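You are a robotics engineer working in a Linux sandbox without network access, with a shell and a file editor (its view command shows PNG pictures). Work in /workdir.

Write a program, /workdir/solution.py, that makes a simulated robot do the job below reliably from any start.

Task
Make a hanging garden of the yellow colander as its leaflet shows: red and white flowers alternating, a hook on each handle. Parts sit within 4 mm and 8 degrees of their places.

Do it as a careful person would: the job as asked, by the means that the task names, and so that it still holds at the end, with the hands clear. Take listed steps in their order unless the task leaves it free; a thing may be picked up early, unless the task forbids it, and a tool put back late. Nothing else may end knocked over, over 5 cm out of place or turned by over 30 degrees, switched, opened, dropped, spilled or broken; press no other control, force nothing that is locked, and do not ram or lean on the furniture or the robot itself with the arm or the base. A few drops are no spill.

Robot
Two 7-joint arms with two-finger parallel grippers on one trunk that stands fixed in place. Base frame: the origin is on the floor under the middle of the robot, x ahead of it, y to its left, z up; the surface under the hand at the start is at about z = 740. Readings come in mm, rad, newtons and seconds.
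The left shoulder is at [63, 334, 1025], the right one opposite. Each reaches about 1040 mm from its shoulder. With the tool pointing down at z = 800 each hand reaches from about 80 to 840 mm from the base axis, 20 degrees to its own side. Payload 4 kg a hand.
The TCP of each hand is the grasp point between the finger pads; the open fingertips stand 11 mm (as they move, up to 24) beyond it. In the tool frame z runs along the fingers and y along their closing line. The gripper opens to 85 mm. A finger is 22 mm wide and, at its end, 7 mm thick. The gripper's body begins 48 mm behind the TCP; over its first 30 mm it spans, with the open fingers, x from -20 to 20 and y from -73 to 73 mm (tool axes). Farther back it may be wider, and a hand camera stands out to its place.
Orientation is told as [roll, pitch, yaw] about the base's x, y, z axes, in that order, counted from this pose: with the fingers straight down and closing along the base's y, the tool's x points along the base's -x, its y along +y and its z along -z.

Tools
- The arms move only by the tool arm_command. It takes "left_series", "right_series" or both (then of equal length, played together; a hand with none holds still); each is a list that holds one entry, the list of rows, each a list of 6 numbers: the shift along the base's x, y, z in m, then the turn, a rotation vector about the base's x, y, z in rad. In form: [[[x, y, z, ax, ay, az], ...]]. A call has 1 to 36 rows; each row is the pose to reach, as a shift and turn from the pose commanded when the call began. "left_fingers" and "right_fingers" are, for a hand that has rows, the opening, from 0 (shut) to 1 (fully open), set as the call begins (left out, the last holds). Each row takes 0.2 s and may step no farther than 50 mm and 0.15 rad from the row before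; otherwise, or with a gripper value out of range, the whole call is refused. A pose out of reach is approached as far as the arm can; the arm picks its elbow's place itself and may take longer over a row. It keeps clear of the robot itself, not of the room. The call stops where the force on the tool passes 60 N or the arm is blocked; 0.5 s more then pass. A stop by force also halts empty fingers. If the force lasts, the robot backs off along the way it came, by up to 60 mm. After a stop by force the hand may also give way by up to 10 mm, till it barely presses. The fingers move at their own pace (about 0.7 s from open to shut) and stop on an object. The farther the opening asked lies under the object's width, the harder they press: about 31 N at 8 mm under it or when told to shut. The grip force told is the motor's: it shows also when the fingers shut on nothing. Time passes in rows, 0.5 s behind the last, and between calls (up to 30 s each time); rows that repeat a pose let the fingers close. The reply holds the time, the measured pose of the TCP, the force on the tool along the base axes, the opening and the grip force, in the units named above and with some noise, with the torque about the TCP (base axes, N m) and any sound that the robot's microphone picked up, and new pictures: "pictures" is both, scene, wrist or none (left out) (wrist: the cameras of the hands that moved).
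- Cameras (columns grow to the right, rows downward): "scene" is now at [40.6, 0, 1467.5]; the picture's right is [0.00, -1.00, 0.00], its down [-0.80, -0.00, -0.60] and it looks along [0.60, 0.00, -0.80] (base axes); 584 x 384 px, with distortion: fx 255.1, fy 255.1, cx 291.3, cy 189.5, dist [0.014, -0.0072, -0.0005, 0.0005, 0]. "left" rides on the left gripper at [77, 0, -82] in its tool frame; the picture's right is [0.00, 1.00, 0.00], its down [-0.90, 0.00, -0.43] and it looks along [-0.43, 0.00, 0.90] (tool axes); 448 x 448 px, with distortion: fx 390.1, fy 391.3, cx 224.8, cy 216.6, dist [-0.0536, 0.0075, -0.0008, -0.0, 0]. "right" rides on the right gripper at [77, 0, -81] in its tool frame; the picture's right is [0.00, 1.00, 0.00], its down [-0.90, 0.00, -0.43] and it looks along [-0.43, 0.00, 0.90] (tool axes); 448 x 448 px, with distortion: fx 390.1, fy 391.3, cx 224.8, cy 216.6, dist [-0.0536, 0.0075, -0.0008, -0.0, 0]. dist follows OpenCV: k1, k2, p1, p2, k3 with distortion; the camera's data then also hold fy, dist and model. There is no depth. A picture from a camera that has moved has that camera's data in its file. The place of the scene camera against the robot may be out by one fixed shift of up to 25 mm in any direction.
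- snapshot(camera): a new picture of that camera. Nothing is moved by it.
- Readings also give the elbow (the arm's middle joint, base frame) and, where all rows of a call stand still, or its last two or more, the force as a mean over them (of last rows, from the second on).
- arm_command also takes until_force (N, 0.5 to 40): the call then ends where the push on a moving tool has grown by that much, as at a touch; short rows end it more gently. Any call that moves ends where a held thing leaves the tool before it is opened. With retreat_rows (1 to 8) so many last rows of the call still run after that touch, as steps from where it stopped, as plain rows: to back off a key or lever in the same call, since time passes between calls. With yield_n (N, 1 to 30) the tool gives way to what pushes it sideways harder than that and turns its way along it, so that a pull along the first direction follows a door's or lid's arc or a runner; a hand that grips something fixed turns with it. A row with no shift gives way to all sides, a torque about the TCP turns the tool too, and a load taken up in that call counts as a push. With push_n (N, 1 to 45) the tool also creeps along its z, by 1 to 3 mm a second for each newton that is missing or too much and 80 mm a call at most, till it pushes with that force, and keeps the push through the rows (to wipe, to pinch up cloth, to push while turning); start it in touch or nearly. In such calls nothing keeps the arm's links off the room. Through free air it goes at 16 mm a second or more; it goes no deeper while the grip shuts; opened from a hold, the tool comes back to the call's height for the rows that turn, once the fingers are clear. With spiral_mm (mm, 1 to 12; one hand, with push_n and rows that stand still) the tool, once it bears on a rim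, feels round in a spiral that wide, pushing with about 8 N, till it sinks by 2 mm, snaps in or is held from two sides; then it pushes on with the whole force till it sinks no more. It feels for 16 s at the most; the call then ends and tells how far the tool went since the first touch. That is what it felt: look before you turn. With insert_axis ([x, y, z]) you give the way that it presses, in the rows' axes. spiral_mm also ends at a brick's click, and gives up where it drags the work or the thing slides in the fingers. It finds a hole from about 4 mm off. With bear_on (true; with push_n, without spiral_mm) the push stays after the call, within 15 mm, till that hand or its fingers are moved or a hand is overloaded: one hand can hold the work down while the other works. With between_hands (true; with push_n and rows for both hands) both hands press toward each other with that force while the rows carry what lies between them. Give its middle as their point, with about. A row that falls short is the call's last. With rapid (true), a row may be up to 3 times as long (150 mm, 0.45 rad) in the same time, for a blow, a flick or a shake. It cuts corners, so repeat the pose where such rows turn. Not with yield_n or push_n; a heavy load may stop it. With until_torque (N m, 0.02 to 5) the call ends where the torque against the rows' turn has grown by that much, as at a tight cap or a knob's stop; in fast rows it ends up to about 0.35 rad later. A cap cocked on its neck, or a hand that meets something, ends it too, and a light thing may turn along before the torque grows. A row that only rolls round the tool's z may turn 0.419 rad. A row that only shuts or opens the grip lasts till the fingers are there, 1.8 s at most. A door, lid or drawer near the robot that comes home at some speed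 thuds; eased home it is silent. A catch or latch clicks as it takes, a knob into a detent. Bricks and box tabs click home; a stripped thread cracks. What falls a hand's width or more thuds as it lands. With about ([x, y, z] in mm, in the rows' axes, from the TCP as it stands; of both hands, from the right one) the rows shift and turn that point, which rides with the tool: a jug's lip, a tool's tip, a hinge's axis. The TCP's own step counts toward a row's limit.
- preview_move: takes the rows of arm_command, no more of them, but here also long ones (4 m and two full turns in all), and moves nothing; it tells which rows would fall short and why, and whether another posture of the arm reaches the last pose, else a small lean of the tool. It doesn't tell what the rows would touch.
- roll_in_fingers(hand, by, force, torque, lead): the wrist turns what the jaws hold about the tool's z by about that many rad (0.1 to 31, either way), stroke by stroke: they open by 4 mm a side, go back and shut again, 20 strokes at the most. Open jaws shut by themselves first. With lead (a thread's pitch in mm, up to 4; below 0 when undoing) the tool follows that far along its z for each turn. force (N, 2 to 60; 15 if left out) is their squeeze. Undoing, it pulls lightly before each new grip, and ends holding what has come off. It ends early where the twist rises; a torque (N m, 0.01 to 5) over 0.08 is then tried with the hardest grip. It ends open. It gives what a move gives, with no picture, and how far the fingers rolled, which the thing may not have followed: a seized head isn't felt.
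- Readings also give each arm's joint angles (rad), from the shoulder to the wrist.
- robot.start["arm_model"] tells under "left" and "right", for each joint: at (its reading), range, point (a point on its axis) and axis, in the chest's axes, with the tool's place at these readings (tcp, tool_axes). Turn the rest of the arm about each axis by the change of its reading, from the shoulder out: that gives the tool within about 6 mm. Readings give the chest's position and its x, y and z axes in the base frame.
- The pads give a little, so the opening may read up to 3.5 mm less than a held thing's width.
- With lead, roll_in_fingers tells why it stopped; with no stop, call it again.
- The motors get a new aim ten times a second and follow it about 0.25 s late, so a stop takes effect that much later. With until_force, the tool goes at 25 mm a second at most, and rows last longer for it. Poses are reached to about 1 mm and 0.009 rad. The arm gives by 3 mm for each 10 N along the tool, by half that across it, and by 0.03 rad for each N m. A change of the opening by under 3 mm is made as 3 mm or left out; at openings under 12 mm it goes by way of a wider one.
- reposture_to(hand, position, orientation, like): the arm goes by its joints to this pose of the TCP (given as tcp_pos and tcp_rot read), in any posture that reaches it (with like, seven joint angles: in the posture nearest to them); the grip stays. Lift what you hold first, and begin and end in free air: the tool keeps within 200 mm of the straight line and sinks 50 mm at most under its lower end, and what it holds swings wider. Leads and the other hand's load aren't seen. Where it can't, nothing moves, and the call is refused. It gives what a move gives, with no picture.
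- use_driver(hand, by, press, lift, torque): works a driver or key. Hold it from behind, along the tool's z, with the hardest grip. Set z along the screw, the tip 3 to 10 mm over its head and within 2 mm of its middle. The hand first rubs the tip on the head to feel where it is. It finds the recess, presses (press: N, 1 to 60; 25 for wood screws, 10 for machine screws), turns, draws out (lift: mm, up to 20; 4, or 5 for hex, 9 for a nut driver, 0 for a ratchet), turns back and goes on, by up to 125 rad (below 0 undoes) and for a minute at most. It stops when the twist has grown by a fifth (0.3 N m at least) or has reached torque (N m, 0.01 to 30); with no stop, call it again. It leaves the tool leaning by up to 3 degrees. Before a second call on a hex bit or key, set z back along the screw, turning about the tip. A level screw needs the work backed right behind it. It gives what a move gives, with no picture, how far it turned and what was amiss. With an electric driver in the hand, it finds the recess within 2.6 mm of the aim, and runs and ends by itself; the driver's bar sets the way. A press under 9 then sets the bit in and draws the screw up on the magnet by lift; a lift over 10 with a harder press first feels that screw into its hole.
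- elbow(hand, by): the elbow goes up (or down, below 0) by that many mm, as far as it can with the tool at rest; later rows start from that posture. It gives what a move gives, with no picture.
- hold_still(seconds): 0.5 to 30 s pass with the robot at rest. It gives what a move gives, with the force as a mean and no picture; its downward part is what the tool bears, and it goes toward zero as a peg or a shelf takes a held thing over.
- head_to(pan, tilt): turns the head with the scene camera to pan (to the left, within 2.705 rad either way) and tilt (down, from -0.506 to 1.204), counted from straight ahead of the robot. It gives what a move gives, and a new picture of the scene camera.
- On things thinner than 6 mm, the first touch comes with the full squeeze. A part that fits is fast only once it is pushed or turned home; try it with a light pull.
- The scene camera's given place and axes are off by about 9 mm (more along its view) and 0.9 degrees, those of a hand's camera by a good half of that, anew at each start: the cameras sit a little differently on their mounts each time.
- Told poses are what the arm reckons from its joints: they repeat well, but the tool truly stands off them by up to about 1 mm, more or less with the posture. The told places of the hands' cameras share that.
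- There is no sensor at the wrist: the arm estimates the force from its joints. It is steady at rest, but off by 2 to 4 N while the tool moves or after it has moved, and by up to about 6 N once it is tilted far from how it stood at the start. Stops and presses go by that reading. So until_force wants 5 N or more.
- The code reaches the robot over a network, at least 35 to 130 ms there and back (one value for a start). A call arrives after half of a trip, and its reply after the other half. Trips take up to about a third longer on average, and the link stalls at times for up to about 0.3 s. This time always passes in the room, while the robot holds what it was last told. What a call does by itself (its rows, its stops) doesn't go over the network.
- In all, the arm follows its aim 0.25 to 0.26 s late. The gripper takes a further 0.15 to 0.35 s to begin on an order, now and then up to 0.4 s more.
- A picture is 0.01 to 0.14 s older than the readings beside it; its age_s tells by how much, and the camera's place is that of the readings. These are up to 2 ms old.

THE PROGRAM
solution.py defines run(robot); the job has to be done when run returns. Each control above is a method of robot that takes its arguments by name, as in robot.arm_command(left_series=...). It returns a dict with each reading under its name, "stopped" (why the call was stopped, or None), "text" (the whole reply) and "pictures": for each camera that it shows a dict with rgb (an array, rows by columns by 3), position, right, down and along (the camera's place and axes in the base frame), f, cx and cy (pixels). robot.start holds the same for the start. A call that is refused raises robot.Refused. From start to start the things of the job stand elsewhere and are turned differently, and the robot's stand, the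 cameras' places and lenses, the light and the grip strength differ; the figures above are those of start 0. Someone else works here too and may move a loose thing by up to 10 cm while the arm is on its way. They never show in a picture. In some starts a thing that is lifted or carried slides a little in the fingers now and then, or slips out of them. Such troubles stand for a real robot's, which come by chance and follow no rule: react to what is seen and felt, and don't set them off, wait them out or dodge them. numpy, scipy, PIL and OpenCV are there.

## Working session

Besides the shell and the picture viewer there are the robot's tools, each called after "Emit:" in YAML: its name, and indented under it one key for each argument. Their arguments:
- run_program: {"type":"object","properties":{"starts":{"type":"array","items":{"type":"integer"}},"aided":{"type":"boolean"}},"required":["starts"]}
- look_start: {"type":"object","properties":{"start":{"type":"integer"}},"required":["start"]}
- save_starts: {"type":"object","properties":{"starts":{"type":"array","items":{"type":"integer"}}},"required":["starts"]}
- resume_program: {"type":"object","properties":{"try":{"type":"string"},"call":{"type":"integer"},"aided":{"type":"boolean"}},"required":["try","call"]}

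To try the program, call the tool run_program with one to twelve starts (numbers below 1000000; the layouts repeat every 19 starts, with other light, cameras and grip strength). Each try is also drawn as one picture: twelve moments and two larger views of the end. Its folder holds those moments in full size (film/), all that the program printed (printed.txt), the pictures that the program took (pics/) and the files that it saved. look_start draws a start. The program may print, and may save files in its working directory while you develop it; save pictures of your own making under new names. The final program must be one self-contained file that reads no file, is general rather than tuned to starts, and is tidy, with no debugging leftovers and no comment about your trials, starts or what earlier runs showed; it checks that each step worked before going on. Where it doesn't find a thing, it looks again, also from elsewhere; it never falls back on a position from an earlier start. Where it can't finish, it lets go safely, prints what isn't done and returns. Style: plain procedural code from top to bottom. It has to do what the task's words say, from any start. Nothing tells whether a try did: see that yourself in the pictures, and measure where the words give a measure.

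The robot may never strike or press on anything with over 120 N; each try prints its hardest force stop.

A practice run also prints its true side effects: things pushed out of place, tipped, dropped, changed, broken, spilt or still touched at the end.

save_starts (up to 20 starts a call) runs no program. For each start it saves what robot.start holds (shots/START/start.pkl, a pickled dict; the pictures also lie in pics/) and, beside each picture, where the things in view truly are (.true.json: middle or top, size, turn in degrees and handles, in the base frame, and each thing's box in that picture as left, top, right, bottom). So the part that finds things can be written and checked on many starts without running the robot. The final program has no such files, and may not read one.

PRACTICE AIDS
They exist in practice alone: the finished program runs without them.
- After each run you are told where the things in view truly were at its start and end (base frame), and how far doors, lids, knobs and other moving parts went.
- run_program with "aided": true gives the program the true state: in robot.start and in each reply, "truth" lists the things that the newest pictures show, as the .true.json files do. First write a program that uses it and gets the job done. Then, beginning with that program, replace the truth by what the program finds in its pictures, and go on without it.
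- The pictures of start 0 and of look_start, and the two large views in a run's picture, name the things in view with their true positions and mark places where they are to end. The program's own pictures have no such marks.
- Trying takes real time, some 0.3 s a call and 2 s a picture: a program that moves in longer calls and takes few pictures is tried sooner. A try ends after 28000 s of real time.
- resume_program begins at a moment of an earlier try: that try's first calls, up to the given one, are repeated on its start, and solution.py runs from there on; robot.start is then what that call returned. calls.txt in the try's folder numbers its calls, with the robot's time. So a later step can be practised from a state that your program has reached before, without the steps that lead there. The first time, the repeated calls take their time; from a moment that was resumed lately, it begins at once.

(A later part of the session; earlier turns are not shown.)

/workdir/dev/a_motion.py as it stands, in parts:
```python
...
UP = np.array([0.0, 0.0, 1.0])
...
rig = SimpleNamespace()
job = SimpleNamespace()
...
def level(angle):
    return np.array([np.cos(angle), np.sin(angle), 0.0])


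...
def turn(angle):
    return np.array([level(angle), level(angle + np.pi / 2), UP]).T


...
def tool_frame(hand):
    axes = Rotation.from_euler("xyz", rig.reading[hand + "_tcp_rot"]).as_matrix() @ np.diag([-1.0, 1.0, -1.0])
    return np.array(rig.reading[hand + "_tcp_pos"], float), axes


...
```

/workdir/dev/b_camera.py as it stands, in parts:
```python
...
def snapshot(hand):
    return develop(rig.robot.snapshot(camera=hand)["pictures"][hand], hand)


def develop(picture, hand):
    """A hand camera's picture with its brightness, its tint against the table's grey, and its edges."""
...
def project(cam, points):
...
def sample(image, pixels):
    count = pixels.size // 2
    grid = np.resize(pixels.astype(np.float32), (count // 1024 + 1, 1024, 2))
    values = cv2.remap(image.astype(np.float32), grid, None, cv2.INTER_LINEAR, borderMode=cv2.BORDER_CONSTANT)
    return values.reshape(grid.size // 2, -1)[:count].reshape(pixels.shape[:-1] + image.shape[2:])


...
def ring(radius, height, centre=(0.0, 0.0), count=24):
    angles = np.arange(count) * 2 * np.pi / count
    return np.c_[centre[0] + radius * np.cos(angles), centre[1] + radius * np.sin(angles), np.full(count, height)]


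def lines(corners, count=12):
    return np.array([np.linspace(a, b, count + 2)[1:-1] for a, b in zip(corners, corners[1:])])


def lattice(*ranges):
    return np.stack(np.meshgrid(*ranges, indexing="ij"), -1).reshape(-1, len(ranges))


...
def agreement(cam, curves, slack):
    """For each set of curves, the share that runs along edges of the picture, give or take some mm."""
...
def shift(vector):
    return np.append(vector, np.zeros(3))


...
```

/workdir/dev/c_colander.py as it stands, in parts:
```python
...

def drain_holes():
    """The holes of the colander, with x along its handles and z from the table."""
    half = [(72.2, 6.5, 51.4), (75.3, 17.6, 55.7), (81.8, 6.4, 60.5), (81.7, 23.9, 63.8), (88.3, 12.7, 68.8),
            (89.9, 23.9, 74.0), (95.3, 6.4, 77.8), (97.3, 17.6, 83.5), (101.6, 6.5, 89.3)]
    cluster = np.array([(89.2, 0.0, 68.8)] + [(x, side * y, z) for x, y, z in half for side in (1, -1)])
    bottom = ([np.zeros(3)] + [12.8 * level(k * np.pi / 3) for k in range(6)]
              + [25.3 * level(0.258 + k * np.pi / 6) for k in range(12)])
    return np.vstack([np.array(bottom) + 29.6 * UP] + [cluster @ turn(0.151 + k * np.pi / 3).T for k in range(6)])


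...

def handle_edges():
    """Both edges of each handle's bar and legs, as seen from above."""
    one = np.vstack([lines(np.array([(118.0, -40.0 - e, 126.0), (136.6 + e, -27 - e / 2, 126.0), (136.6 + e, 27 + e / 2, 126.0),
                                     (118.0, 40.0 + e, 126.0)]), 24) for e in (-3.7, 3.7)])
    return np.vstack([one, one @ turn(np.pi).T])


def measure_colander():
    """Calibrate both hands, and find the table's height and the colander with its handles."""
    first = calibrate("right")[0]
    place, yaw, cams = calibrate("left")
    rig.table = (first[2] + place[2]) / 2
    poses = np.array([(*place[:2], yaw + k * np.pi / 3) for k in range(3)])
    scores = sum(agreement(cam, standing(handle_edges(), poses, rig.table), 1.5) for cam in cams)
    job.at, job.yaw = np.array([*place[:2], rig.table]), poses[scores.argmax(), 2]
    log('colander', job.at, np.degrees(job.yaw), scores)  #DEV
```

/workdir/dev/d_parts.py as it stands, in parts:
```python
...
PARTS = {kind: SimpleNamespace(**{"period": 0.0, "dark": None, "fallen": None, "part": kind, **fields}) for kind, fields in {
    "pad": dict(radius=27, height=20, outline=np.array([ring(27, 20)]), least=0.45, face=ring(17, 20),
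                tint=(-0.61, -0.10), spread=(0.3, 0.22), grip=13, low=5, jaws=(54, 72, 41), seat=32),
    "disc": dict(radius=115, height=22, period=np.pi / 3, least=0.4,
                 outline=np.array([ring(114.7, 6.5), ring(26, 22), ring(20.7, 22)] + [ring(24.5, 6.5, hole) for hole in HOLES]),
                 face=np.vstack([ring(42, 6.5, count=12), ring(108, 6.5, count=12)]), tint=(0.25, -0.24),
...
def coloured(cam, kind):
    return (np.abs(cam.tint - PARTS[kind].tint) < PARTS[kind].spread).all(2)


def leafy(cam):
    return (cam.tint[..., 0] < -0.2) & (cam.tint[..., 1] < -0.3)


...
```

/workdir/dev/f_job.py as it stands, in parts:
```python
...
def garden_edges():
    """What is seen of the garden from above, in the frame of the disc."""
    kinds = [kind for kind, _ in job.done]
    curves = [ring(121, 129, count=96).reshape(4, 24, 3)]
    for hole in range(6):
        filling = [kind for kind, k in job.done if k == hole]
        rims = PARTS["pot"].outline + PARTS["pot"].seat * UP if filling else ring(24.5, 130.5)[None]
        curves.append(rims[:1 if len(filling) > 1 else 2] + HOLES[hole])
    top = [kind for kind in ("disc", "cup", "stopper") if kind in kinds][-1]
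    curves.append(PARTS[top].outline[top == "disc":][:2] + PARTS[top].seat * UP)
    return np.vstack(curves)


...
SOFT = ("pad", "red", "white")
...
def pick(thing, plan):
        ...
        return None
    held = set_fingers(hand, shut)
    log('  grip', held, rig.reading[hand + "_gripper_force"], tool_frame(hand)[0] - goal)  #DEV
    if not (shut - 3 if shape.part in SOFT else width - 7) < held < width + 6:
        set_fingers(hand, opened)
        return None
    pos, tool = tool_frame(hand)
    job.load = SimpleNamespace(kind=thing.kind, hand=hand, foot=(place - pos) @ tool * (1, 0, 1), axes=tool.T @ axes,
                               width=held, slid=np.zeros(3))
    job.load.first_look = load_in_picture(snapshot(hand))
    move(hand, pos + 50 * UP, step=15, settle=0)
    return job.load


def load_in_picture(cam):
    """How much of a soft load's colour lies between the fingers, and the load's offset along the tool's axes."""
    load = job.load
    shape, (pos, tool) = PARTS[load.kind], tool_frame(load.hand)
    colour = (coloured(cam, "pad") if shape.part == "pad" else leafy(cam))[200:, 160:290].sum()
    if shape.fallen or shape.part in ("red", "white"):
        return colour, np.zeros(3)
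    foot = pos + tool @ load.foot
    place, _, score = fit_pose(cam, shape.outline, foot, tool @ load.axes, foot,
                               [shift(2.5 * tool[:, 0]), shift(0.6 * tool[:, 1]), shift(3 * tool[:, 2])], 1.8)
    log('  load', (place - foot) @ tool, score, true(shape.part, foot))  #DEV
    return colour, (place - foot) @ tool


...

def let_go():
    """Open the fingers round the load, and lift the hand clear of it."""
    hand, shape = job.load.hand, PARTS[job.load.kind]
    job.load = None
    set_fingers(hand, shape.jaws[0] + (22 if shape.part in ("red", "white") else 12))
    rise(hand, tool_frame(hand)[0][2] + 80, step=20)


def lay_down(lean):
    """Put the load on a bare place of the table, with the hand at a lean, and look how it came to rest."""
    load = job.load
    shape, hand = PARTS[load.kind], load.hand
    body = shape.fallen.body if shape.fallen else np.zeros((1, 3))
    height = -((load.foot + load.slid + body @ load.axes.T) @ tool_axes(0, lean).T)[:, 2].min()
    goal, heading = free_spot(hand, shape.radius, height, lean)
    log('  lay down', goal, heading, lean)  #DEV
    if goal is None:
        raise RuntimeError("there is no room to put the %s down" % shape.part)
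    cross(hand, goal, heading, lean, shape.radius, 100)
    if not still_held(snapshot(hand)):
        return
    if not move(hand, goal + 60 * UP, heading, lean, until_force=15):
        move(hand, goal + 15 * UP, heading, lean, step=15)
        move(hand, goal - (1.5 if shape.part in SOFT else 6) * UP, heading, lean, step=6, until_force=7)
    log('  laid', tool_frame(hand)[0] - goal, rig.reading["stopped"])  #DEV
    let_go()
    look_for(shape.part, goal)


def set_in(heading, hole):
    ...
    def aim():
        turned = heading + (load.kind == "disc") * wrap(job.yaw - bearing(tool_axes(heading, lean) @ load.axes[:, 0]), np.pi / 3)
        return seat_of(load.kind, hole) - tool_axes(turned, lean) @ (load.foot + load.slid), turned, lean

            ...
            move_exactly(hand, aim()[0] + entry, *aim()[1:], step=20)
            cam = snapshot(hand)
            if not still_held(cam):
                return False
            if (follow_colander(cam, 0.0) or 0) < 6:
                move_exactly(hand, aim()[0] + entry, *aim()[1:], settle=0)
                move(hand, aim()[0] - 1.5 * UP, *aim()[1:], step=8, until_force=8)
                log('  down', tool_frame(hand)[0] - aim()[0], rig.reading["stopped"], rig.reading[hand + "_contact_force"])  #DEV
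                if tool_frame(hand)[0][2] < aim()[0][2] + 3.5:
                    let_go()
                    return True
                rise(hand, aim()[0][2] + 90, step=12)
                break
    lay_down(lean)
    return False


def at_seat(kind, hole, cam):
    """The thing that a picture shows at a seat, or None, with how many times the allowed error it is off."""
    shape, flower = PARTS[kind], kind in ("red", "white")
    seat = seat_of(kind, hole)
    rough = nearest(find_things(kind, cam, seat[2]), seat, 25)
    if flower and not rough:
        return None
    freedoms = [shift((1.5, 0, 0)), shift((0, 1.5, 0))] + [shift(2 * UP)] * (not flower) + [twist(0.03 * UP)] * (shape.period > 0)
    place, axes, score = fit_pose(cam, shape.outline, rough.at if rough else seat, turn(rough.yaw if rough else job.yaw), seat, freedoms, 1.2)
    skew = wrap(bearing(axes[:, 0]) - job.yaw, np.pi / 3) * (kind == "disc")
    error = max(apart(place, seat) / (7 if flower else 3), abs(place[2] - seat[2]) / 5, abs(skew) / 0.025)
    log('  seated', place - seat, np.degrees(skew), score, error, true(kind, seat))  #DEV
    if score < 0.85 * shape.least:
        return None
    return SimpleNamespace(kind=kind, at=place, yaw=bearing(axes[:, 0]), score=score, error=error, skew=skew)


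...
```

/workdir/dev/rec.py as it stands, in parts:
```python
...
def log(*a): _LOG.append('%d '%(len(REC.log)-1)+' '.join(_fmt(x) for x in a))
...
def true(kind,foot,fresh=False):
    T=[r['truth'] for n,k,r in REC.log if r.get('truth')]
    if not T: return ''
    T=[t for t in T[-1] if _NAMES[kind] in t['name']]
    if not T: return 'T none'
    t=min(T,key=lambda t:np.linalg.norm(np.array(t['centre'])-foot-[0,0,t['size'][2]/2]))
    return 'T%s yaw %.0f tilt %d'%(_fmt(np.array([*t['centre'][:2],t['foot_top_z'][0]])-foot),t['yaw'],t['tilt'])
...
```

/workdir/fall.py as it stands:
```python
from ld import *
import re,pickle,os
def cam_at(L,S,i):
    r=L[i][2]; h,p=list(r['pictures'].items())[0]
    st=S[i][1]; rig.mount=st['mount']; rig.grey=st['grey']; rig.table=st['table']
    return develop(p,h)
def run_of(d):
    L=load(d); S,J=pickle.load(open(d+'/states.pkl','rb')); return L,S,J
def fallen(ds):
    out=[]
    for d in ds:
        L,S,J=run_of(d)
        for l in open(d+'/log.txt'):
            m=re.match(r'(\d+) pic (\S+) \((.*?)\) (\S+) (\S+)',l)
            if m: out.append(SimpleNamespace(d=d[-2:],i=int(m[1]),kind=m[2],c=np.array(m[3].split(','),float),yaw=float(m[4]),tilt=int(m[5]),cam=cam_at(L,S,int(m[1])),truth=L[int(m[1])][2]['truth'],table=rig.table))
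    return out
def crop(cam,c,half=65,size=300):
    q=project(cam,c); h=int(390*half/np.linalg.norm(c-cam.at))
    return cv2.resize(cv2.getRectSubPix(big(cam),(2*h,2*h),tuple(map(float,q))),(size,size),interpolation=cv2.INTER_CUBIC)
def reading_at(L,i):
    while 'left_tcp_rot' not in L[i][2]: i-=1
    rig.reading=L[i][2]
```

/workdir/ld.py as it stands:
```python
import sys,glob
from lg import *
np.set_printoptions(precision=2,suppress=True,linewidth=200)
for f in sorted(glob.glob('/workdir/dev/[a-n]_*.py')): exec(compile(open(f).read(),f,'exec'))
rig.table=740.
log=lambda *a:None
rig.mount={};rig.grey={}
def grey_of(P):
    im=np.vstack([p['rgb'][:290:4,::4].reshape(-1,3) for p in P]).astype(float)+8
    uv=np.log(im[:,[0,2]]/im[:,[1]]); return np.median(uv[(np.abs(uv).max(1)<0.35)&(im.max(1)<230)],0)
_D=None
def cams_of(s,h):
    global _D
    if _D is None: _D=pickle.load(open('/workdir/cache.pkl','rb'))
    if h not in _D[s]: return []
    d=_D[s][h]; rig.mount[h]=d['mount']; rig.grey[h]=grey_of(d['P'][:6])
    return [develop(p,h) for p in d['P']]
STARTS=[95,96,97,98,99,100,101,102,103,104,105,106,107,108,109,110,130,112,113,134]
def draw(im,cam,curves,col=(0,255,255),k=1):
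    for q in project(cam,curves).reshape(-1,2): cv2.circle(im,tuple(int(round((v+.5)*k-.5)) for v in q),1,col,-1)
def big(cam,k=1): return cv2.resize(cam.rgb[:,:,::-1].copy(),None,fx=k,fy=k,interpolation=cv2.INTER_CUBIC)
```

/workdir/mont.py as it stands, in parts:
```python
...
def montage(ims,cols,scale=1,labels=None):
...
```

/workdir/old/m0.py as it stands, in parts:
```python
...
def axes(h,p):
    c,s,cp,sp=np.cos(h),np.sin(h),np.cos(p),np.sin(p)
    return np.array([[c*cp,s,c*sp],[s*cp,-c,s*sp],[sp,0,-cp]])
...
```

View /tmp/m.png

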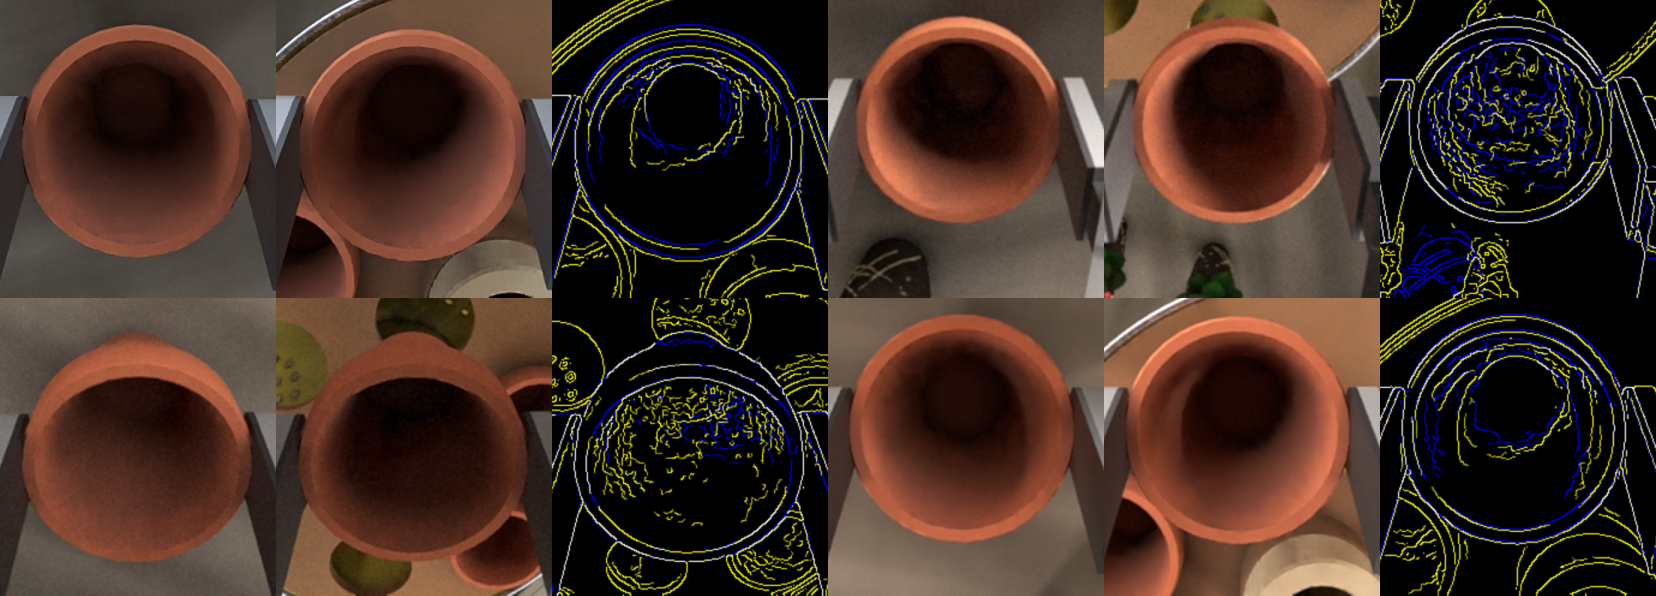

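```bash
cd /workdir; python - <<'E'
s=open('dev/f_job.py').read()
old=s[s.index("def load_in_picture"):s.index("def let_go")]
new='''def between_fingers(part, cam):
    """How many pixels between the fingers have the colour of a soft part."""
    return (coloured(cam, "pad") if part == "pad" else leafy(cam))[200:, 160:290].sum()


def still_held(cam):
    """Whether the load is still in the fingers: a hard one keeps them apart, a soft one has to be seen."""
    load, part = job.load, PARTS[job.load.kind].part
    log('  held', between_fingers(part, cam), load.colour, true(part, tool_frame(load.hand)[0] + tool_frame(load.hand)[1] @ load.foot))  #DEV
    if between_fingers(part, cam) < load.colour / 4 if part in SOFT else rig.reading[load.hand + "_opening"] < load.width - 4:
        log('  LOST', load.kind, rig.reading[load.hand + "_opening"])  #DEV
        job.load = None
    return job.load is not None


'''
s=s.replace(old,new)
s=s.replace('''                               width=held, slid=np.zeros(3))
    job.load.first_look = load_in_picture(snapshot(hand))
''','''                               width=held, colour=shape.part in SOFT and between_fingers(shape.part, snapshot(hand)))
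''')
s=s.replace("load.foot + load.slid + body","load.foot + body").replace("(load.foot + load.slid)","load.foot")
s=s.replace("aim()[0][2] + 3.5:","aim()[0][2] + (4 if load.kind == \"stopper\" else 11):")
s=s.replace('''[shift(2 * UP)] * (not flower) + [twist''','''[shift(2 * UP)] * (shape.seat < 91 or kind == "disc") + [twist''')
s=s.replace("(7 if flower else 3)",'(7 if flower else 4 if kind == "stopper" else 3)')
open('dev/f_job.py','w').write(s)
E
grep -h -E "^[0-9]+   slot" runs/014*/log.txt runs/015*/log.txt | sed -E 's/\[[^]]*\], //g' | cut -c1-110 | awk 'NR%1==0' | head -50; python - <<'E'
from fall import *
for d in sorted(glob.glob('runs/01[458]_*')+glob.glob('runs/020_*')):
    J=pickle.load(open(d+'/states.pkl','rb'))[1]; s=int(d.split('start')[1])
    b=[t for t in J['loose'] if t.kind=='block']
    if b: print(s,b[0].at[:2].round(),round(np.degrees(b[0].yaw)),end=' | ')
E
```

```text
483   slot ((0.33), (0.20)) 0.54 T[0.9 -1.5 -40.8] yaw -72 tilt 3
483   slot ((0.35), (0.15)) 0.54 T[-18.8 60.5 -40.8] yaw -72 tilt 3
521   slot ((0.23), (0.11)) 0.62 T[0.7 -0.8 -40.8] yaw -72 tilt 3
521   slot ((0.14), (0.13)) 0.62 T[-19.4 61.1 -40.8] yaw -72 tilt 3
461   slot ((0.28), (0.23)) 0.54 T[1.6 -0.7 -41.7] yaw -81 tilt 3
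461   slot ((0.33), (0.20)) 0.54 T[-7.5 63.7 -41.7] yaw -81 tilt 3
498   slot ((0.14), (0.14)) 0.62 T[-26.9 347.1 33.3] yaw 4 tilt 1
498   slot ((0.33), (0.19)) 0.62 T[-36.2 411.5 33.3] yaw 4 tilt 1
502   slot ((0.37), (0.19)) 0.54 T[1.2 -0.6 -41.2] yaw -92 tilt 3
502   slot ((0.33), (0.17)) 0.54 T[3.4 64.3 -41.2] yaw -92 tilt 3
544   slot ((0.33), (0.17)) 0.59 T[1.0 -0.5 -41.2] yaw -92 tilt 3
544   slot ((0.16), (0.15)) 0.59 T[3.5 64.5 -41.2] yaw -92 tilt 3
483   slot ((0.36), (0.20)) 0.60 T[0.1 0.0 -41.7] yaw -82 tilt 3
483   slot ((0.42), (0.28)) 0.60 T[-9.3 64.4 -41.7] yaw -82 tilt 3
525   slot ((0.16), (0.16)) 0.64 T[-363.4 246.7 33.3] yaw -180 tilt 1
525   slot ((0.42), (0.27)) 0.64 T[-372.7 311.0 33.3] yaw -180 tilt 1
512   slot ((0.35), (0.24)) 0.61 T[1.0 -0.0 -41.5] yaw -92 tilt 3
512   slot ((0.37), (0.23)) 0.61 T[3.7 64.9 -41.5] yaw -92 tilt 3
557   slot ((0.37), (0.21)) 0.65 T[1.0 -0.2 -41.5] yaw -92 tilt 3
557   slot ((0.18), (0.17)) 0.65 T[3.2 64.8 -41.5] yaw -92 tilt 3
468   slot ((0.30), (0.20)) 0.47 T[-0.5 -0.1 -41.2] yaw -98 tilt 3
468   slot ((0.29), (0.14)) 0.47 T[9.5 64.2 -41.2] yaw -98 tilt 3
516   slot ((0.33), (0.20)) 0.52 T[2.1 -0.6 -41.0] yaw -95 tilt 3
516   slot ((0.32), (0.18)) 0.52 T[7.4 64.2 -41.0] yaw -95 tilt 3
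468   slot ((0.32), (0.20)) 0.60 T[1.0 -1.9 -41.1] yaw -86 tilt 3
468   slot ((0.33), (0.21)) 0.60 T[-3.6 63.0 -41.1] yaw -86 tilt 3
513   slot ((0.12), (0.12)) 0.61 T[-470.9 246.9 33.9] yaw 177 tilt 4
513   slot ((0.34), (0.20)) 0.61 T[-475.6 311.8 33.9] yaw 177 tilt 4
491   slot ((0.36), (0.20)) 0.47 T[1.0 -0.1 -41.1] yaw -80 tilt 3
491   slot ((0.33), (0.15)) 0.47 T[-10.8 63.8 -41.1] yaw -80 tilt 3
538   slot ((0.27), (0.14)) 0.59 T[0.6 1.4 -41.1] yaw -80 tilt 3
538   slot ((0.13), (0.12)) 0.59 T[-11.3 65.3 -41.1] yaw -80 tilt 3
463   slot ((0.51), (0.19)) 0.61 T[-1.5 -1.2 -41.7] yaw -104 tilt 3
463   slot ((0.48), (0.32)) 0.61 T[15.6 61.5 -41.7] yaw -104 tilt 3
505   slot ((0.55), (0.17)) 0.69 T[-1.5 -1.4 -41.7] yaw -104 tilt 3
505   slot ((0.13), (0.12)) 0.69 T[15.2 61.5 -41.7] yaw -104 tilt 3
485   slot ((0.49), (0.18)) 0.65 T[1.1 -0.2 -40.9] yaw -94 tilt 3
485   slot ((0.48), (0.34)) 0.65 T[4.8 64.7 -40.9] yaw -94 tilt 3
531   slot ((0.13), (0.14)) 0.68 T[-353.7 263.4 34.1] yaw 164 tilt 3
531   slot ((0.45), (0.30)) 0.68 T[-349.6 328.3 34.1] yaw 164 tilt 3
0 [ 757. -308.] 108 | 2 [ 734. -283.] 98 | 1 [ 754. -326.] 88 | 10 [ 727. -314.] 77 | 11 [ 701. -155.] 98 | 12 [ 757. -440.] 88 | 13 [ 763. -348.] 90 | 3 [ 761. -239.] 81 | 4 [ 753. -167.] 85 | 5 [ 757. -289.] 94 | 6 [ 738. -265.] 101 | 7 [ 724. -296.] 75 | 8 [ 725. -249.] 77 | 9 [ 732. -393.] 86 | 14 [ 766. -311.] 83 | 17 [ 756. -339.] 79 | 6 [ 738. -266.] 101 | 8 [ 726. -250.] 78 | 0 [ 757. -309.] 108 | 1 [ 752. -327.] 88 | 13 [ 761. -349.] 90 | 15 [ 778. -353.] 87 | 16 [ 842. -149.] 114 | 17 [ 756. -337.] 79 | 18 [ 746. -305.] 95 | 8 [ 725. -250.] 77 | 
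```

```bash
cd /workdir; python - <<'E'
from fall import *
ims=[];acc=[]
G=lattice(np.arange(150,100,-0.25),np.arange(-55,55,0.25),[126.0])
for d in sorted(glob.glob('runs/020_*')):
    L,S,J=run_of(d); i0=[i for i in S if 'at' in S[i][0]][0]; j=S[i0][0]; st=S[i0][1]
    rig.mount=st['mount']; rig.grey=st['grey']
    for i in [i for i in S if i<i0][6:]:
        h,p=list(L[i][2]['pictures'].items())[0]; cam=develop(p,h)
        for k in (0,1):
            P=G@turn(j['yaw']+k*np.pi).T+j['at']; q=project(cam,P)
            if q.min()<0 or q[:,0].max()>447 or q[:,1].max()>330: continue
            v=(cam.at-P.mean(0))@turn(j['yaw']+k*np.pi); v/=np.linalg.norm(v)
            im=sample(cam.rgb[:,:,::-1],q).reshape(200,440,3); e=sample(np.linalg.norm(cam.edges,axis=2),q).reshape(200,440)
            acc.append((v,im,e))
print(len(acc))
m=np.mean([a[1] for a in acc],0); e=np.mean([a[2] for a in acc],0); e=np.dstack([e/e.max()*255]*3)
out=[cv2.resize(x.astype(np.uint8),None,fx=2,fy=2,interpolation=cv2.INTER_CUBIC) for x in (m,e)]
for o in out:
    for x in range(-50,51,10): cv2.line(o,(int((x+55)*8),0),(int((x+55)*8),8),(0,0,255))
    for r in range(100,151,10): cv2.line(o,(0,int((150-r)*8)),(8,int((150-r)*8)),(0,0,255))
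    for p in handle_edges()[:6].reshape(-1,3)[::2]: cv2.circle(o,(int((p[1]+55)*8),int((150-p[0])*8)),1,(0,255,0),-1)
cv2.imwrite('/tmp/m.png',np.vstack([np.hstack(out),np.hstack([a[1].astype(np.uint8) for a in acc[3:40:10]])]))
E
```

```text
9Traceback (most recent call last):
  File "<stdin>", line 22, in <module>
    return _nx.concatenate(arrs, 0, dtype=dtype, casting=casting)
           ~~~~~~~~~~~~~~~^^^^^^^^^^^^^^^^^^^^^^^^^^^^^^^^^^^^^^^
ValueError: all the input array dimensions except for the concatenation axis must match exactly, but along dimension 1, the array at index 0 has size 1760 and the array at index 1 has size 440
```

View /tmp/m.png

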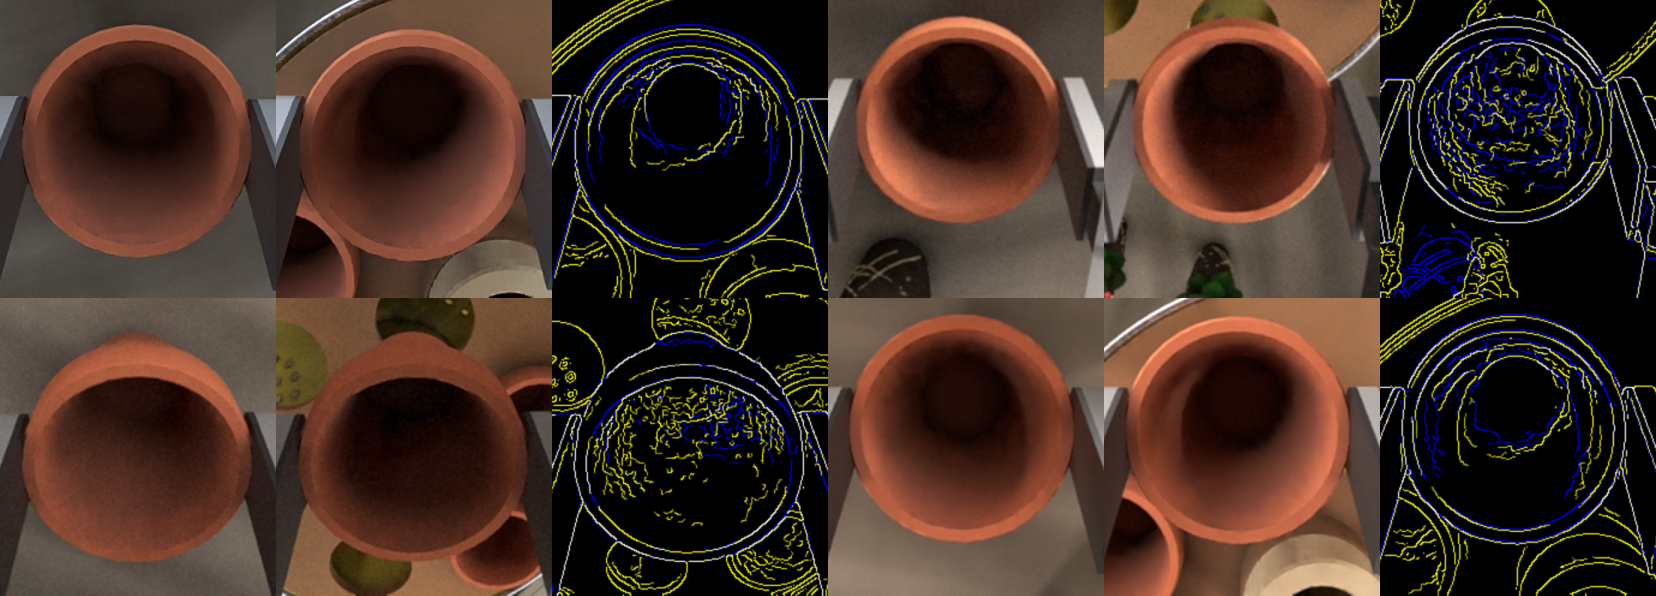

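```bash
cd /workdir; python - <<'E'
from fall import *
ims=[];acc=[]
G=lattice(np.arange(150,100,-0.25),np.arange(-55,55,0.25),[126.0])
for d in sorted(glob.glob('runs/020_*')+glob.glob('runs/015_*')):
    L,S,J=run_of(d); i0=[i for i in S if 'at' in S[i][0]][0]; j=S[i0][0]; st=S[i0][1]
    rig.mount=st['mount']; rig.grey=st['grey']
    for i in [i for i in S if i<i0]:
        h,p=list(L[i][2]['pictures'].items())[0]; cam=develop(p,h)
        for k in (0,1):
            P=G@turn(j['yaw']+k*np.pi).T+j['at']; q=project(cam,P)
            c=q.reshape(200,440,2)[30:150,50:390].reshape(-1,2)
            if c.min()<0 or c[:,0].max()>447 or c[:,1].max()>440 or (c[:,1].max()>290 and np.abs(c[:,0]-224).max()>130): continue
            v=(cam.at-P.mean(0))@turn(j['yaw']+k*np.pi); v/=np.linalg.norm(v)
            im=sample(cam.rgb[:,:,::-1],q).reshape(200,440,3); e=sample(np.linalg.norm(cam.edges,axis=2),q).reshape(200,440)
            acc.append((v,im,e))
print(len(acc))
m=np.mean([a[1] for a in acc],0); e=np.mean([a[2] for a in acc],0); e=np.dstack([e/e.max()*255]*3)
out=[cv2.resize(x.astype(np.uint8),None,fx=2,fy=2,interpolation=cv2.INTER_CUBIC) for x in (m,e)]
for o in out:
    for x in range(-50,51,10): cv2.line(o,(int((x+55)*8),0),(int((x+55)*8),8),(0,0,255))
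    for r in range(100,151,10): cv2.line(o,(0,int((150-r)*8)),(8,int((150-r)*8)),(0,0,255))
    for p in handle_edges()[:6].reshape(-1,3)[::2]: cv2.circle(o,(int((p[1]+55)*8),int((150-p[0])*8)),1,(0,255,0),-1)
cv2.imwrite('/tmp/m.png',np.vstack([np.hstack(out),np.hstack([a[1].astype(np.uint8) for a in acc[3::len(acc)//4-1][:4]])]))
E
```

```text
56
```

View /tmp/m.png

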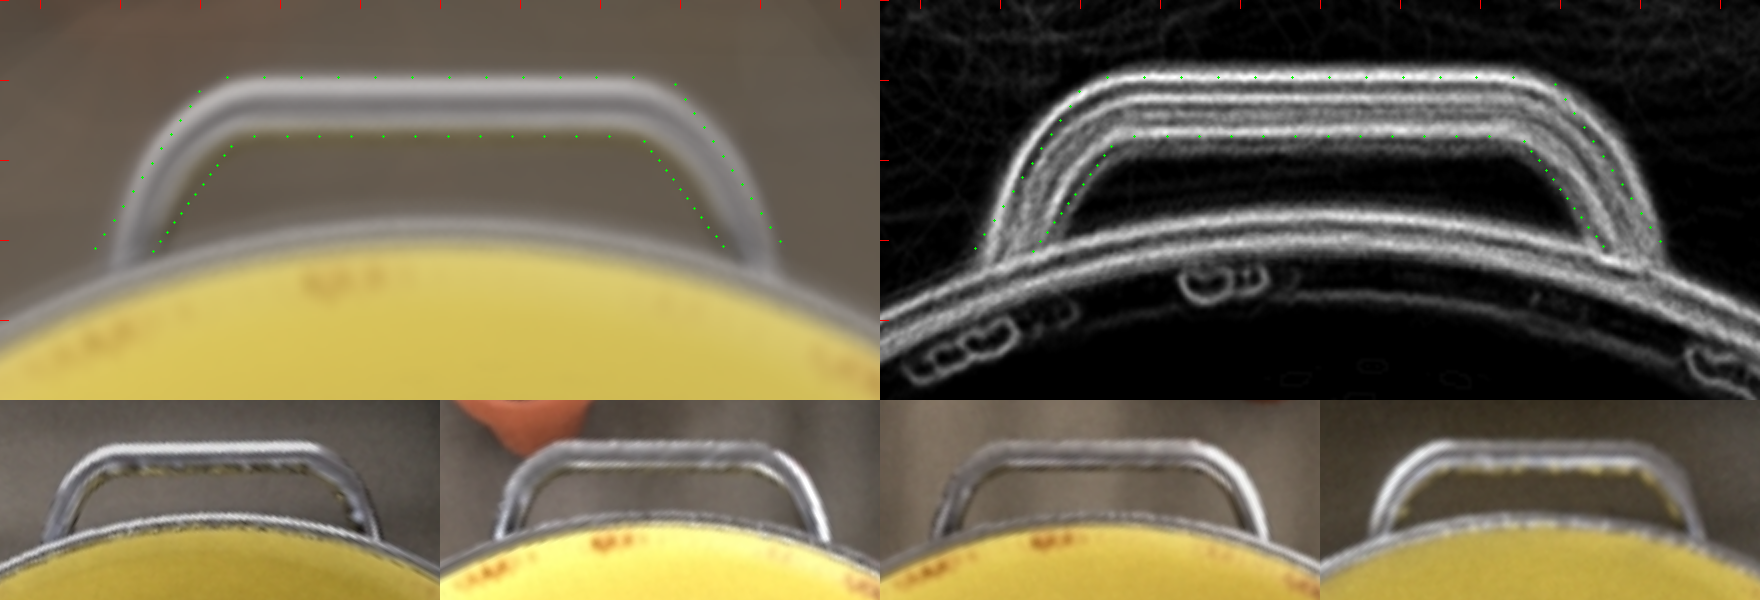

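```bash
cd /workdir; python - <<'E'
s=open('dev/c_colander.py').read()
s=s.replace("0.258 + k","0.254 + k").replace("0.151 + k","0.147 + k")
old=s[s.index("def handle_edges"):s.index("def measure_colander")]
new='''def handle_edges():
    """Both edges of the bar and the legs of each handle, as seen from above."""
    curves = []
    for leg in ([(140.4, 24), (139, 29.5), (135.5, 34), (130, 38), (124, 40.3), (119, 41.7)],
                [(132.8, 23), (132, 25.5), (130.2, 28), (126.5, 31.3), (123, 33.3), (120, 34.7)]):
        bend = np.c_[lines(np.array(leg), 5).reshape(-1, 2)[:24], np.full(24, 126.0)]
        curves += [bend, bend * (1, -1, 1), lines(bend[:1] * [(1, 1, 1), (1, -1, 1)], 24)[0]]
    return np.vstack([curves, curves @ turn(np.pi).T])


'''
s=s.replace(old,new); open('dev/c_colander.py','w').write(s)
E
python - <<'E'
from fall import *
C=[]
for d in sorted(glob.glob('runs/020_*')):
    L,S,J=run_of(d); i0=[i for i in S if 'at' in S[i][0]][0]; j=S[i0][0]; st=S[i0][1]
    rig.mount=st['mount']; rig.grey=st['grey']
    for i in [i for i in S if i<i0][6:]:
        h,p=list(L[i][2]['pictures'].items())[0]; C.append((develop(p,h),j['at'],j['yaw']+0.004))
R=np.arange(116,125,0.5); Z=np.arange(124,134,1.)
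M=np.mean([agreement(c,np.array([ring(r,z,count=96).reshape(4,24,3)+at for z in Z for r in R]),0.3) for c,at,y in C],0).reshape(len(Z),-1)
print(R); print((M*100).round().astype(int))
E
```

```text
[116.  116.5 117.  117.5 118.  118.5 119.  119.5 120.  120.5 121.  121.5 122.  122.5 123.  123.5 124.  124.5]
[[ 1  0  0  2  4  8 12 16 21 26 27 24 20 19 19 20 20 19]
 [ 0  0  0  2  6 11 16 22 27 28 25 21 20 21 21 21 20 18]
 [-1  0  1  4 10 16 22 28 29 26 22 22 22 22 21 20 18 13]
 [-1  1  3  7 15 23 30 31 27 24 22 23 22 21 21 19 13  7]
 [ 1  3  5 13 24 32 33 29 25 22 22 23 22 23 20 12  6  4]
 [ 3  5 11 24 34 34 30 25 22 20 23 25 24 20 12  6  4  2]
 [ 5 12 23 34 34 29 25 22 21 20 26 27 21 12  6  3  1  0]
 [13 23 30 32 29 26 23 21 19 24 31 23 12  5  1  0  0  0]
 [22 26 28 30 27 24 20 20 24 30 25 11  4  1  0  0  0  0]
 [24 26 28 28 24 22 20 25 27 23 13  4  1  0  0  0  0  0]]
```

```bash
cd /workdir; sed -i 's/curves = \[ring(121, 129, count=96).reshape(4, 24, 3)\]/curves = [RIM[:4]]/' dev/f_job.py; python - <<'E'
s=open('dev/c_colander.py').read()
s=s.replace('''def drain_holes():''','''RIM = np.vstack([ring(121.2, 130.8, count=96), ring(118.1, 129.3, count=96)]).reshape(8, 24, 3)


def drain_holes():''',1)
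open('dev/c_colander.py','w').write(s)
E
python - <<'E'
from fall import *
ims=[];lab=[]
for s in (1,5,7,9,10,12):
    d='runs/015_start%d'%s; L,S,J=run_of(d); ll=open(d+'/log.txt').read().split('\n')
    g=lambda w:[int(l.split()[0]) for l in ll if len(l.split())>1 and l.split()[1]==w]
    i=g('slot')[0]; b=[t for t in S[i][0]['loose'] if t.kind=='block'][0]
    c=cam_at(L,S,i); ims.append(crop(c,b.at+32.5*level(b.yaw)+35*UP,35,260))
    for i in g('shown')[:1]:
        c=cam_at(L,S,i); ims.append(crop(c,c.at+c.axes[:,2]*200,40,260))
    for i in g('hung')[:1]:
        c=cam_at(L,S,i); ims.append(crop(c,c.at+c.axes[:,2]*260-15*UP,45,260))
    while len(ims)%3: ims.append(np.zeros((260,260,3),np.uint8))
cv2.imwrite('/tmp/m.png',montage(ims,6))
E
```

```text
Traceback (most recent call last):
  File "<stdin>", line 6, in <module>
IndexError: list index out of range
```

View /tmp/m.png

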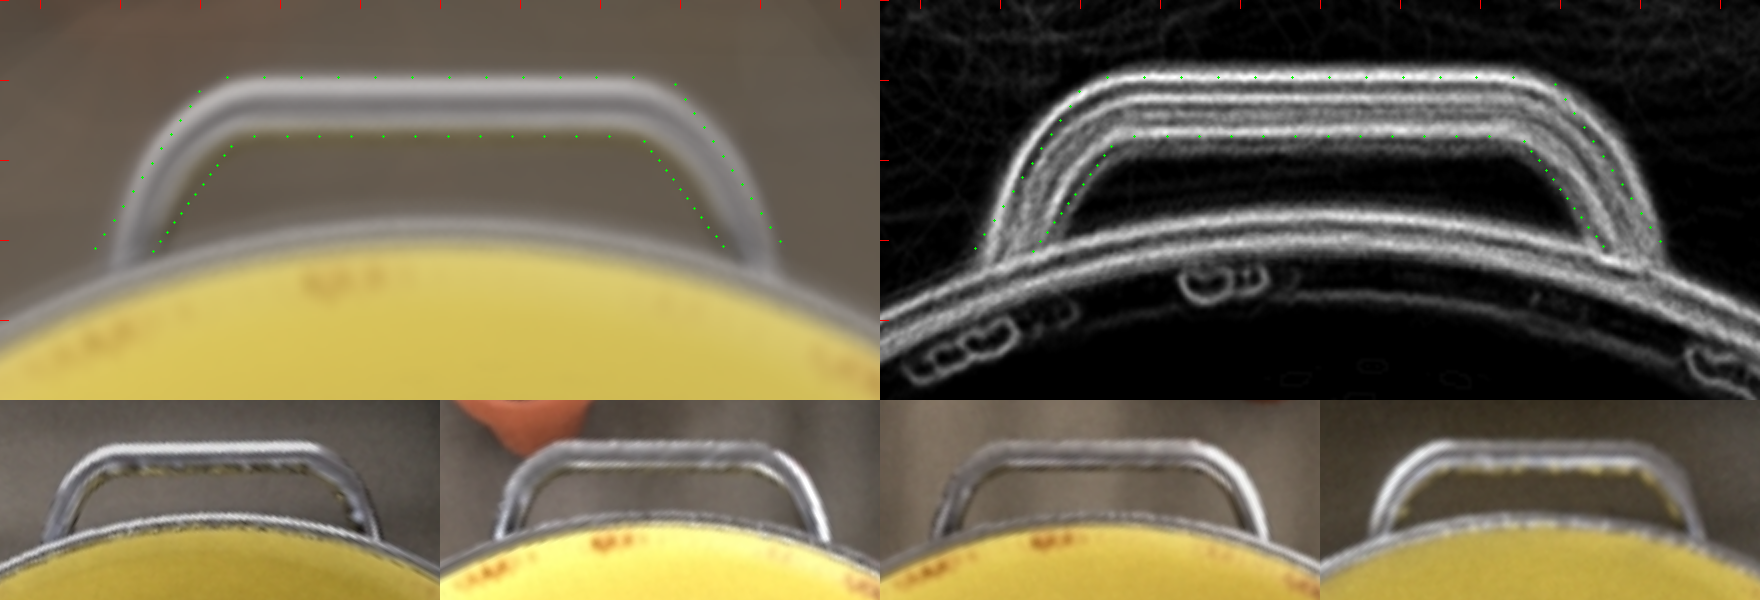

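```bash
cd /workdir; python - <<'E'
from fall import *
ims=[];lab=[]
for s in (1,6,7,9,10,12,13,5):
    d='runs/015_start%d'%s; L,S,J=run_of(d); ll=open(d+'/log.txt').read().split('\n')
    g=lambda w:[int(l.split()[0]) for l in ll if len(l.split())>1 and l.split()[1]==w]
    if not g('hung') or len(ims)>=18: continue
    i=g('slot')[0]; b=[t for t in S[i][0]['loose'] if t.kind=='block'][0]
    c=cam_at(L,S,i); ims.append(crop(c,b.at+32.5*level(b.yaw)+35*UP,35,260))
    i=g('shown')[0]; c=cam_at(L,S,i); ims.append(crop(c,c.at+c.axes[:,2]*200,40,260))
    i=g('hung')[0]; c=cam_at(L,S,i); ims.append(crop(c,c.at+c.axes[:,2]*260-15*UP,45,260))
cv2.imwrite('/tmp/m2.png',montage(ims,6)); print(len(ims))
E
```

```text
18
```

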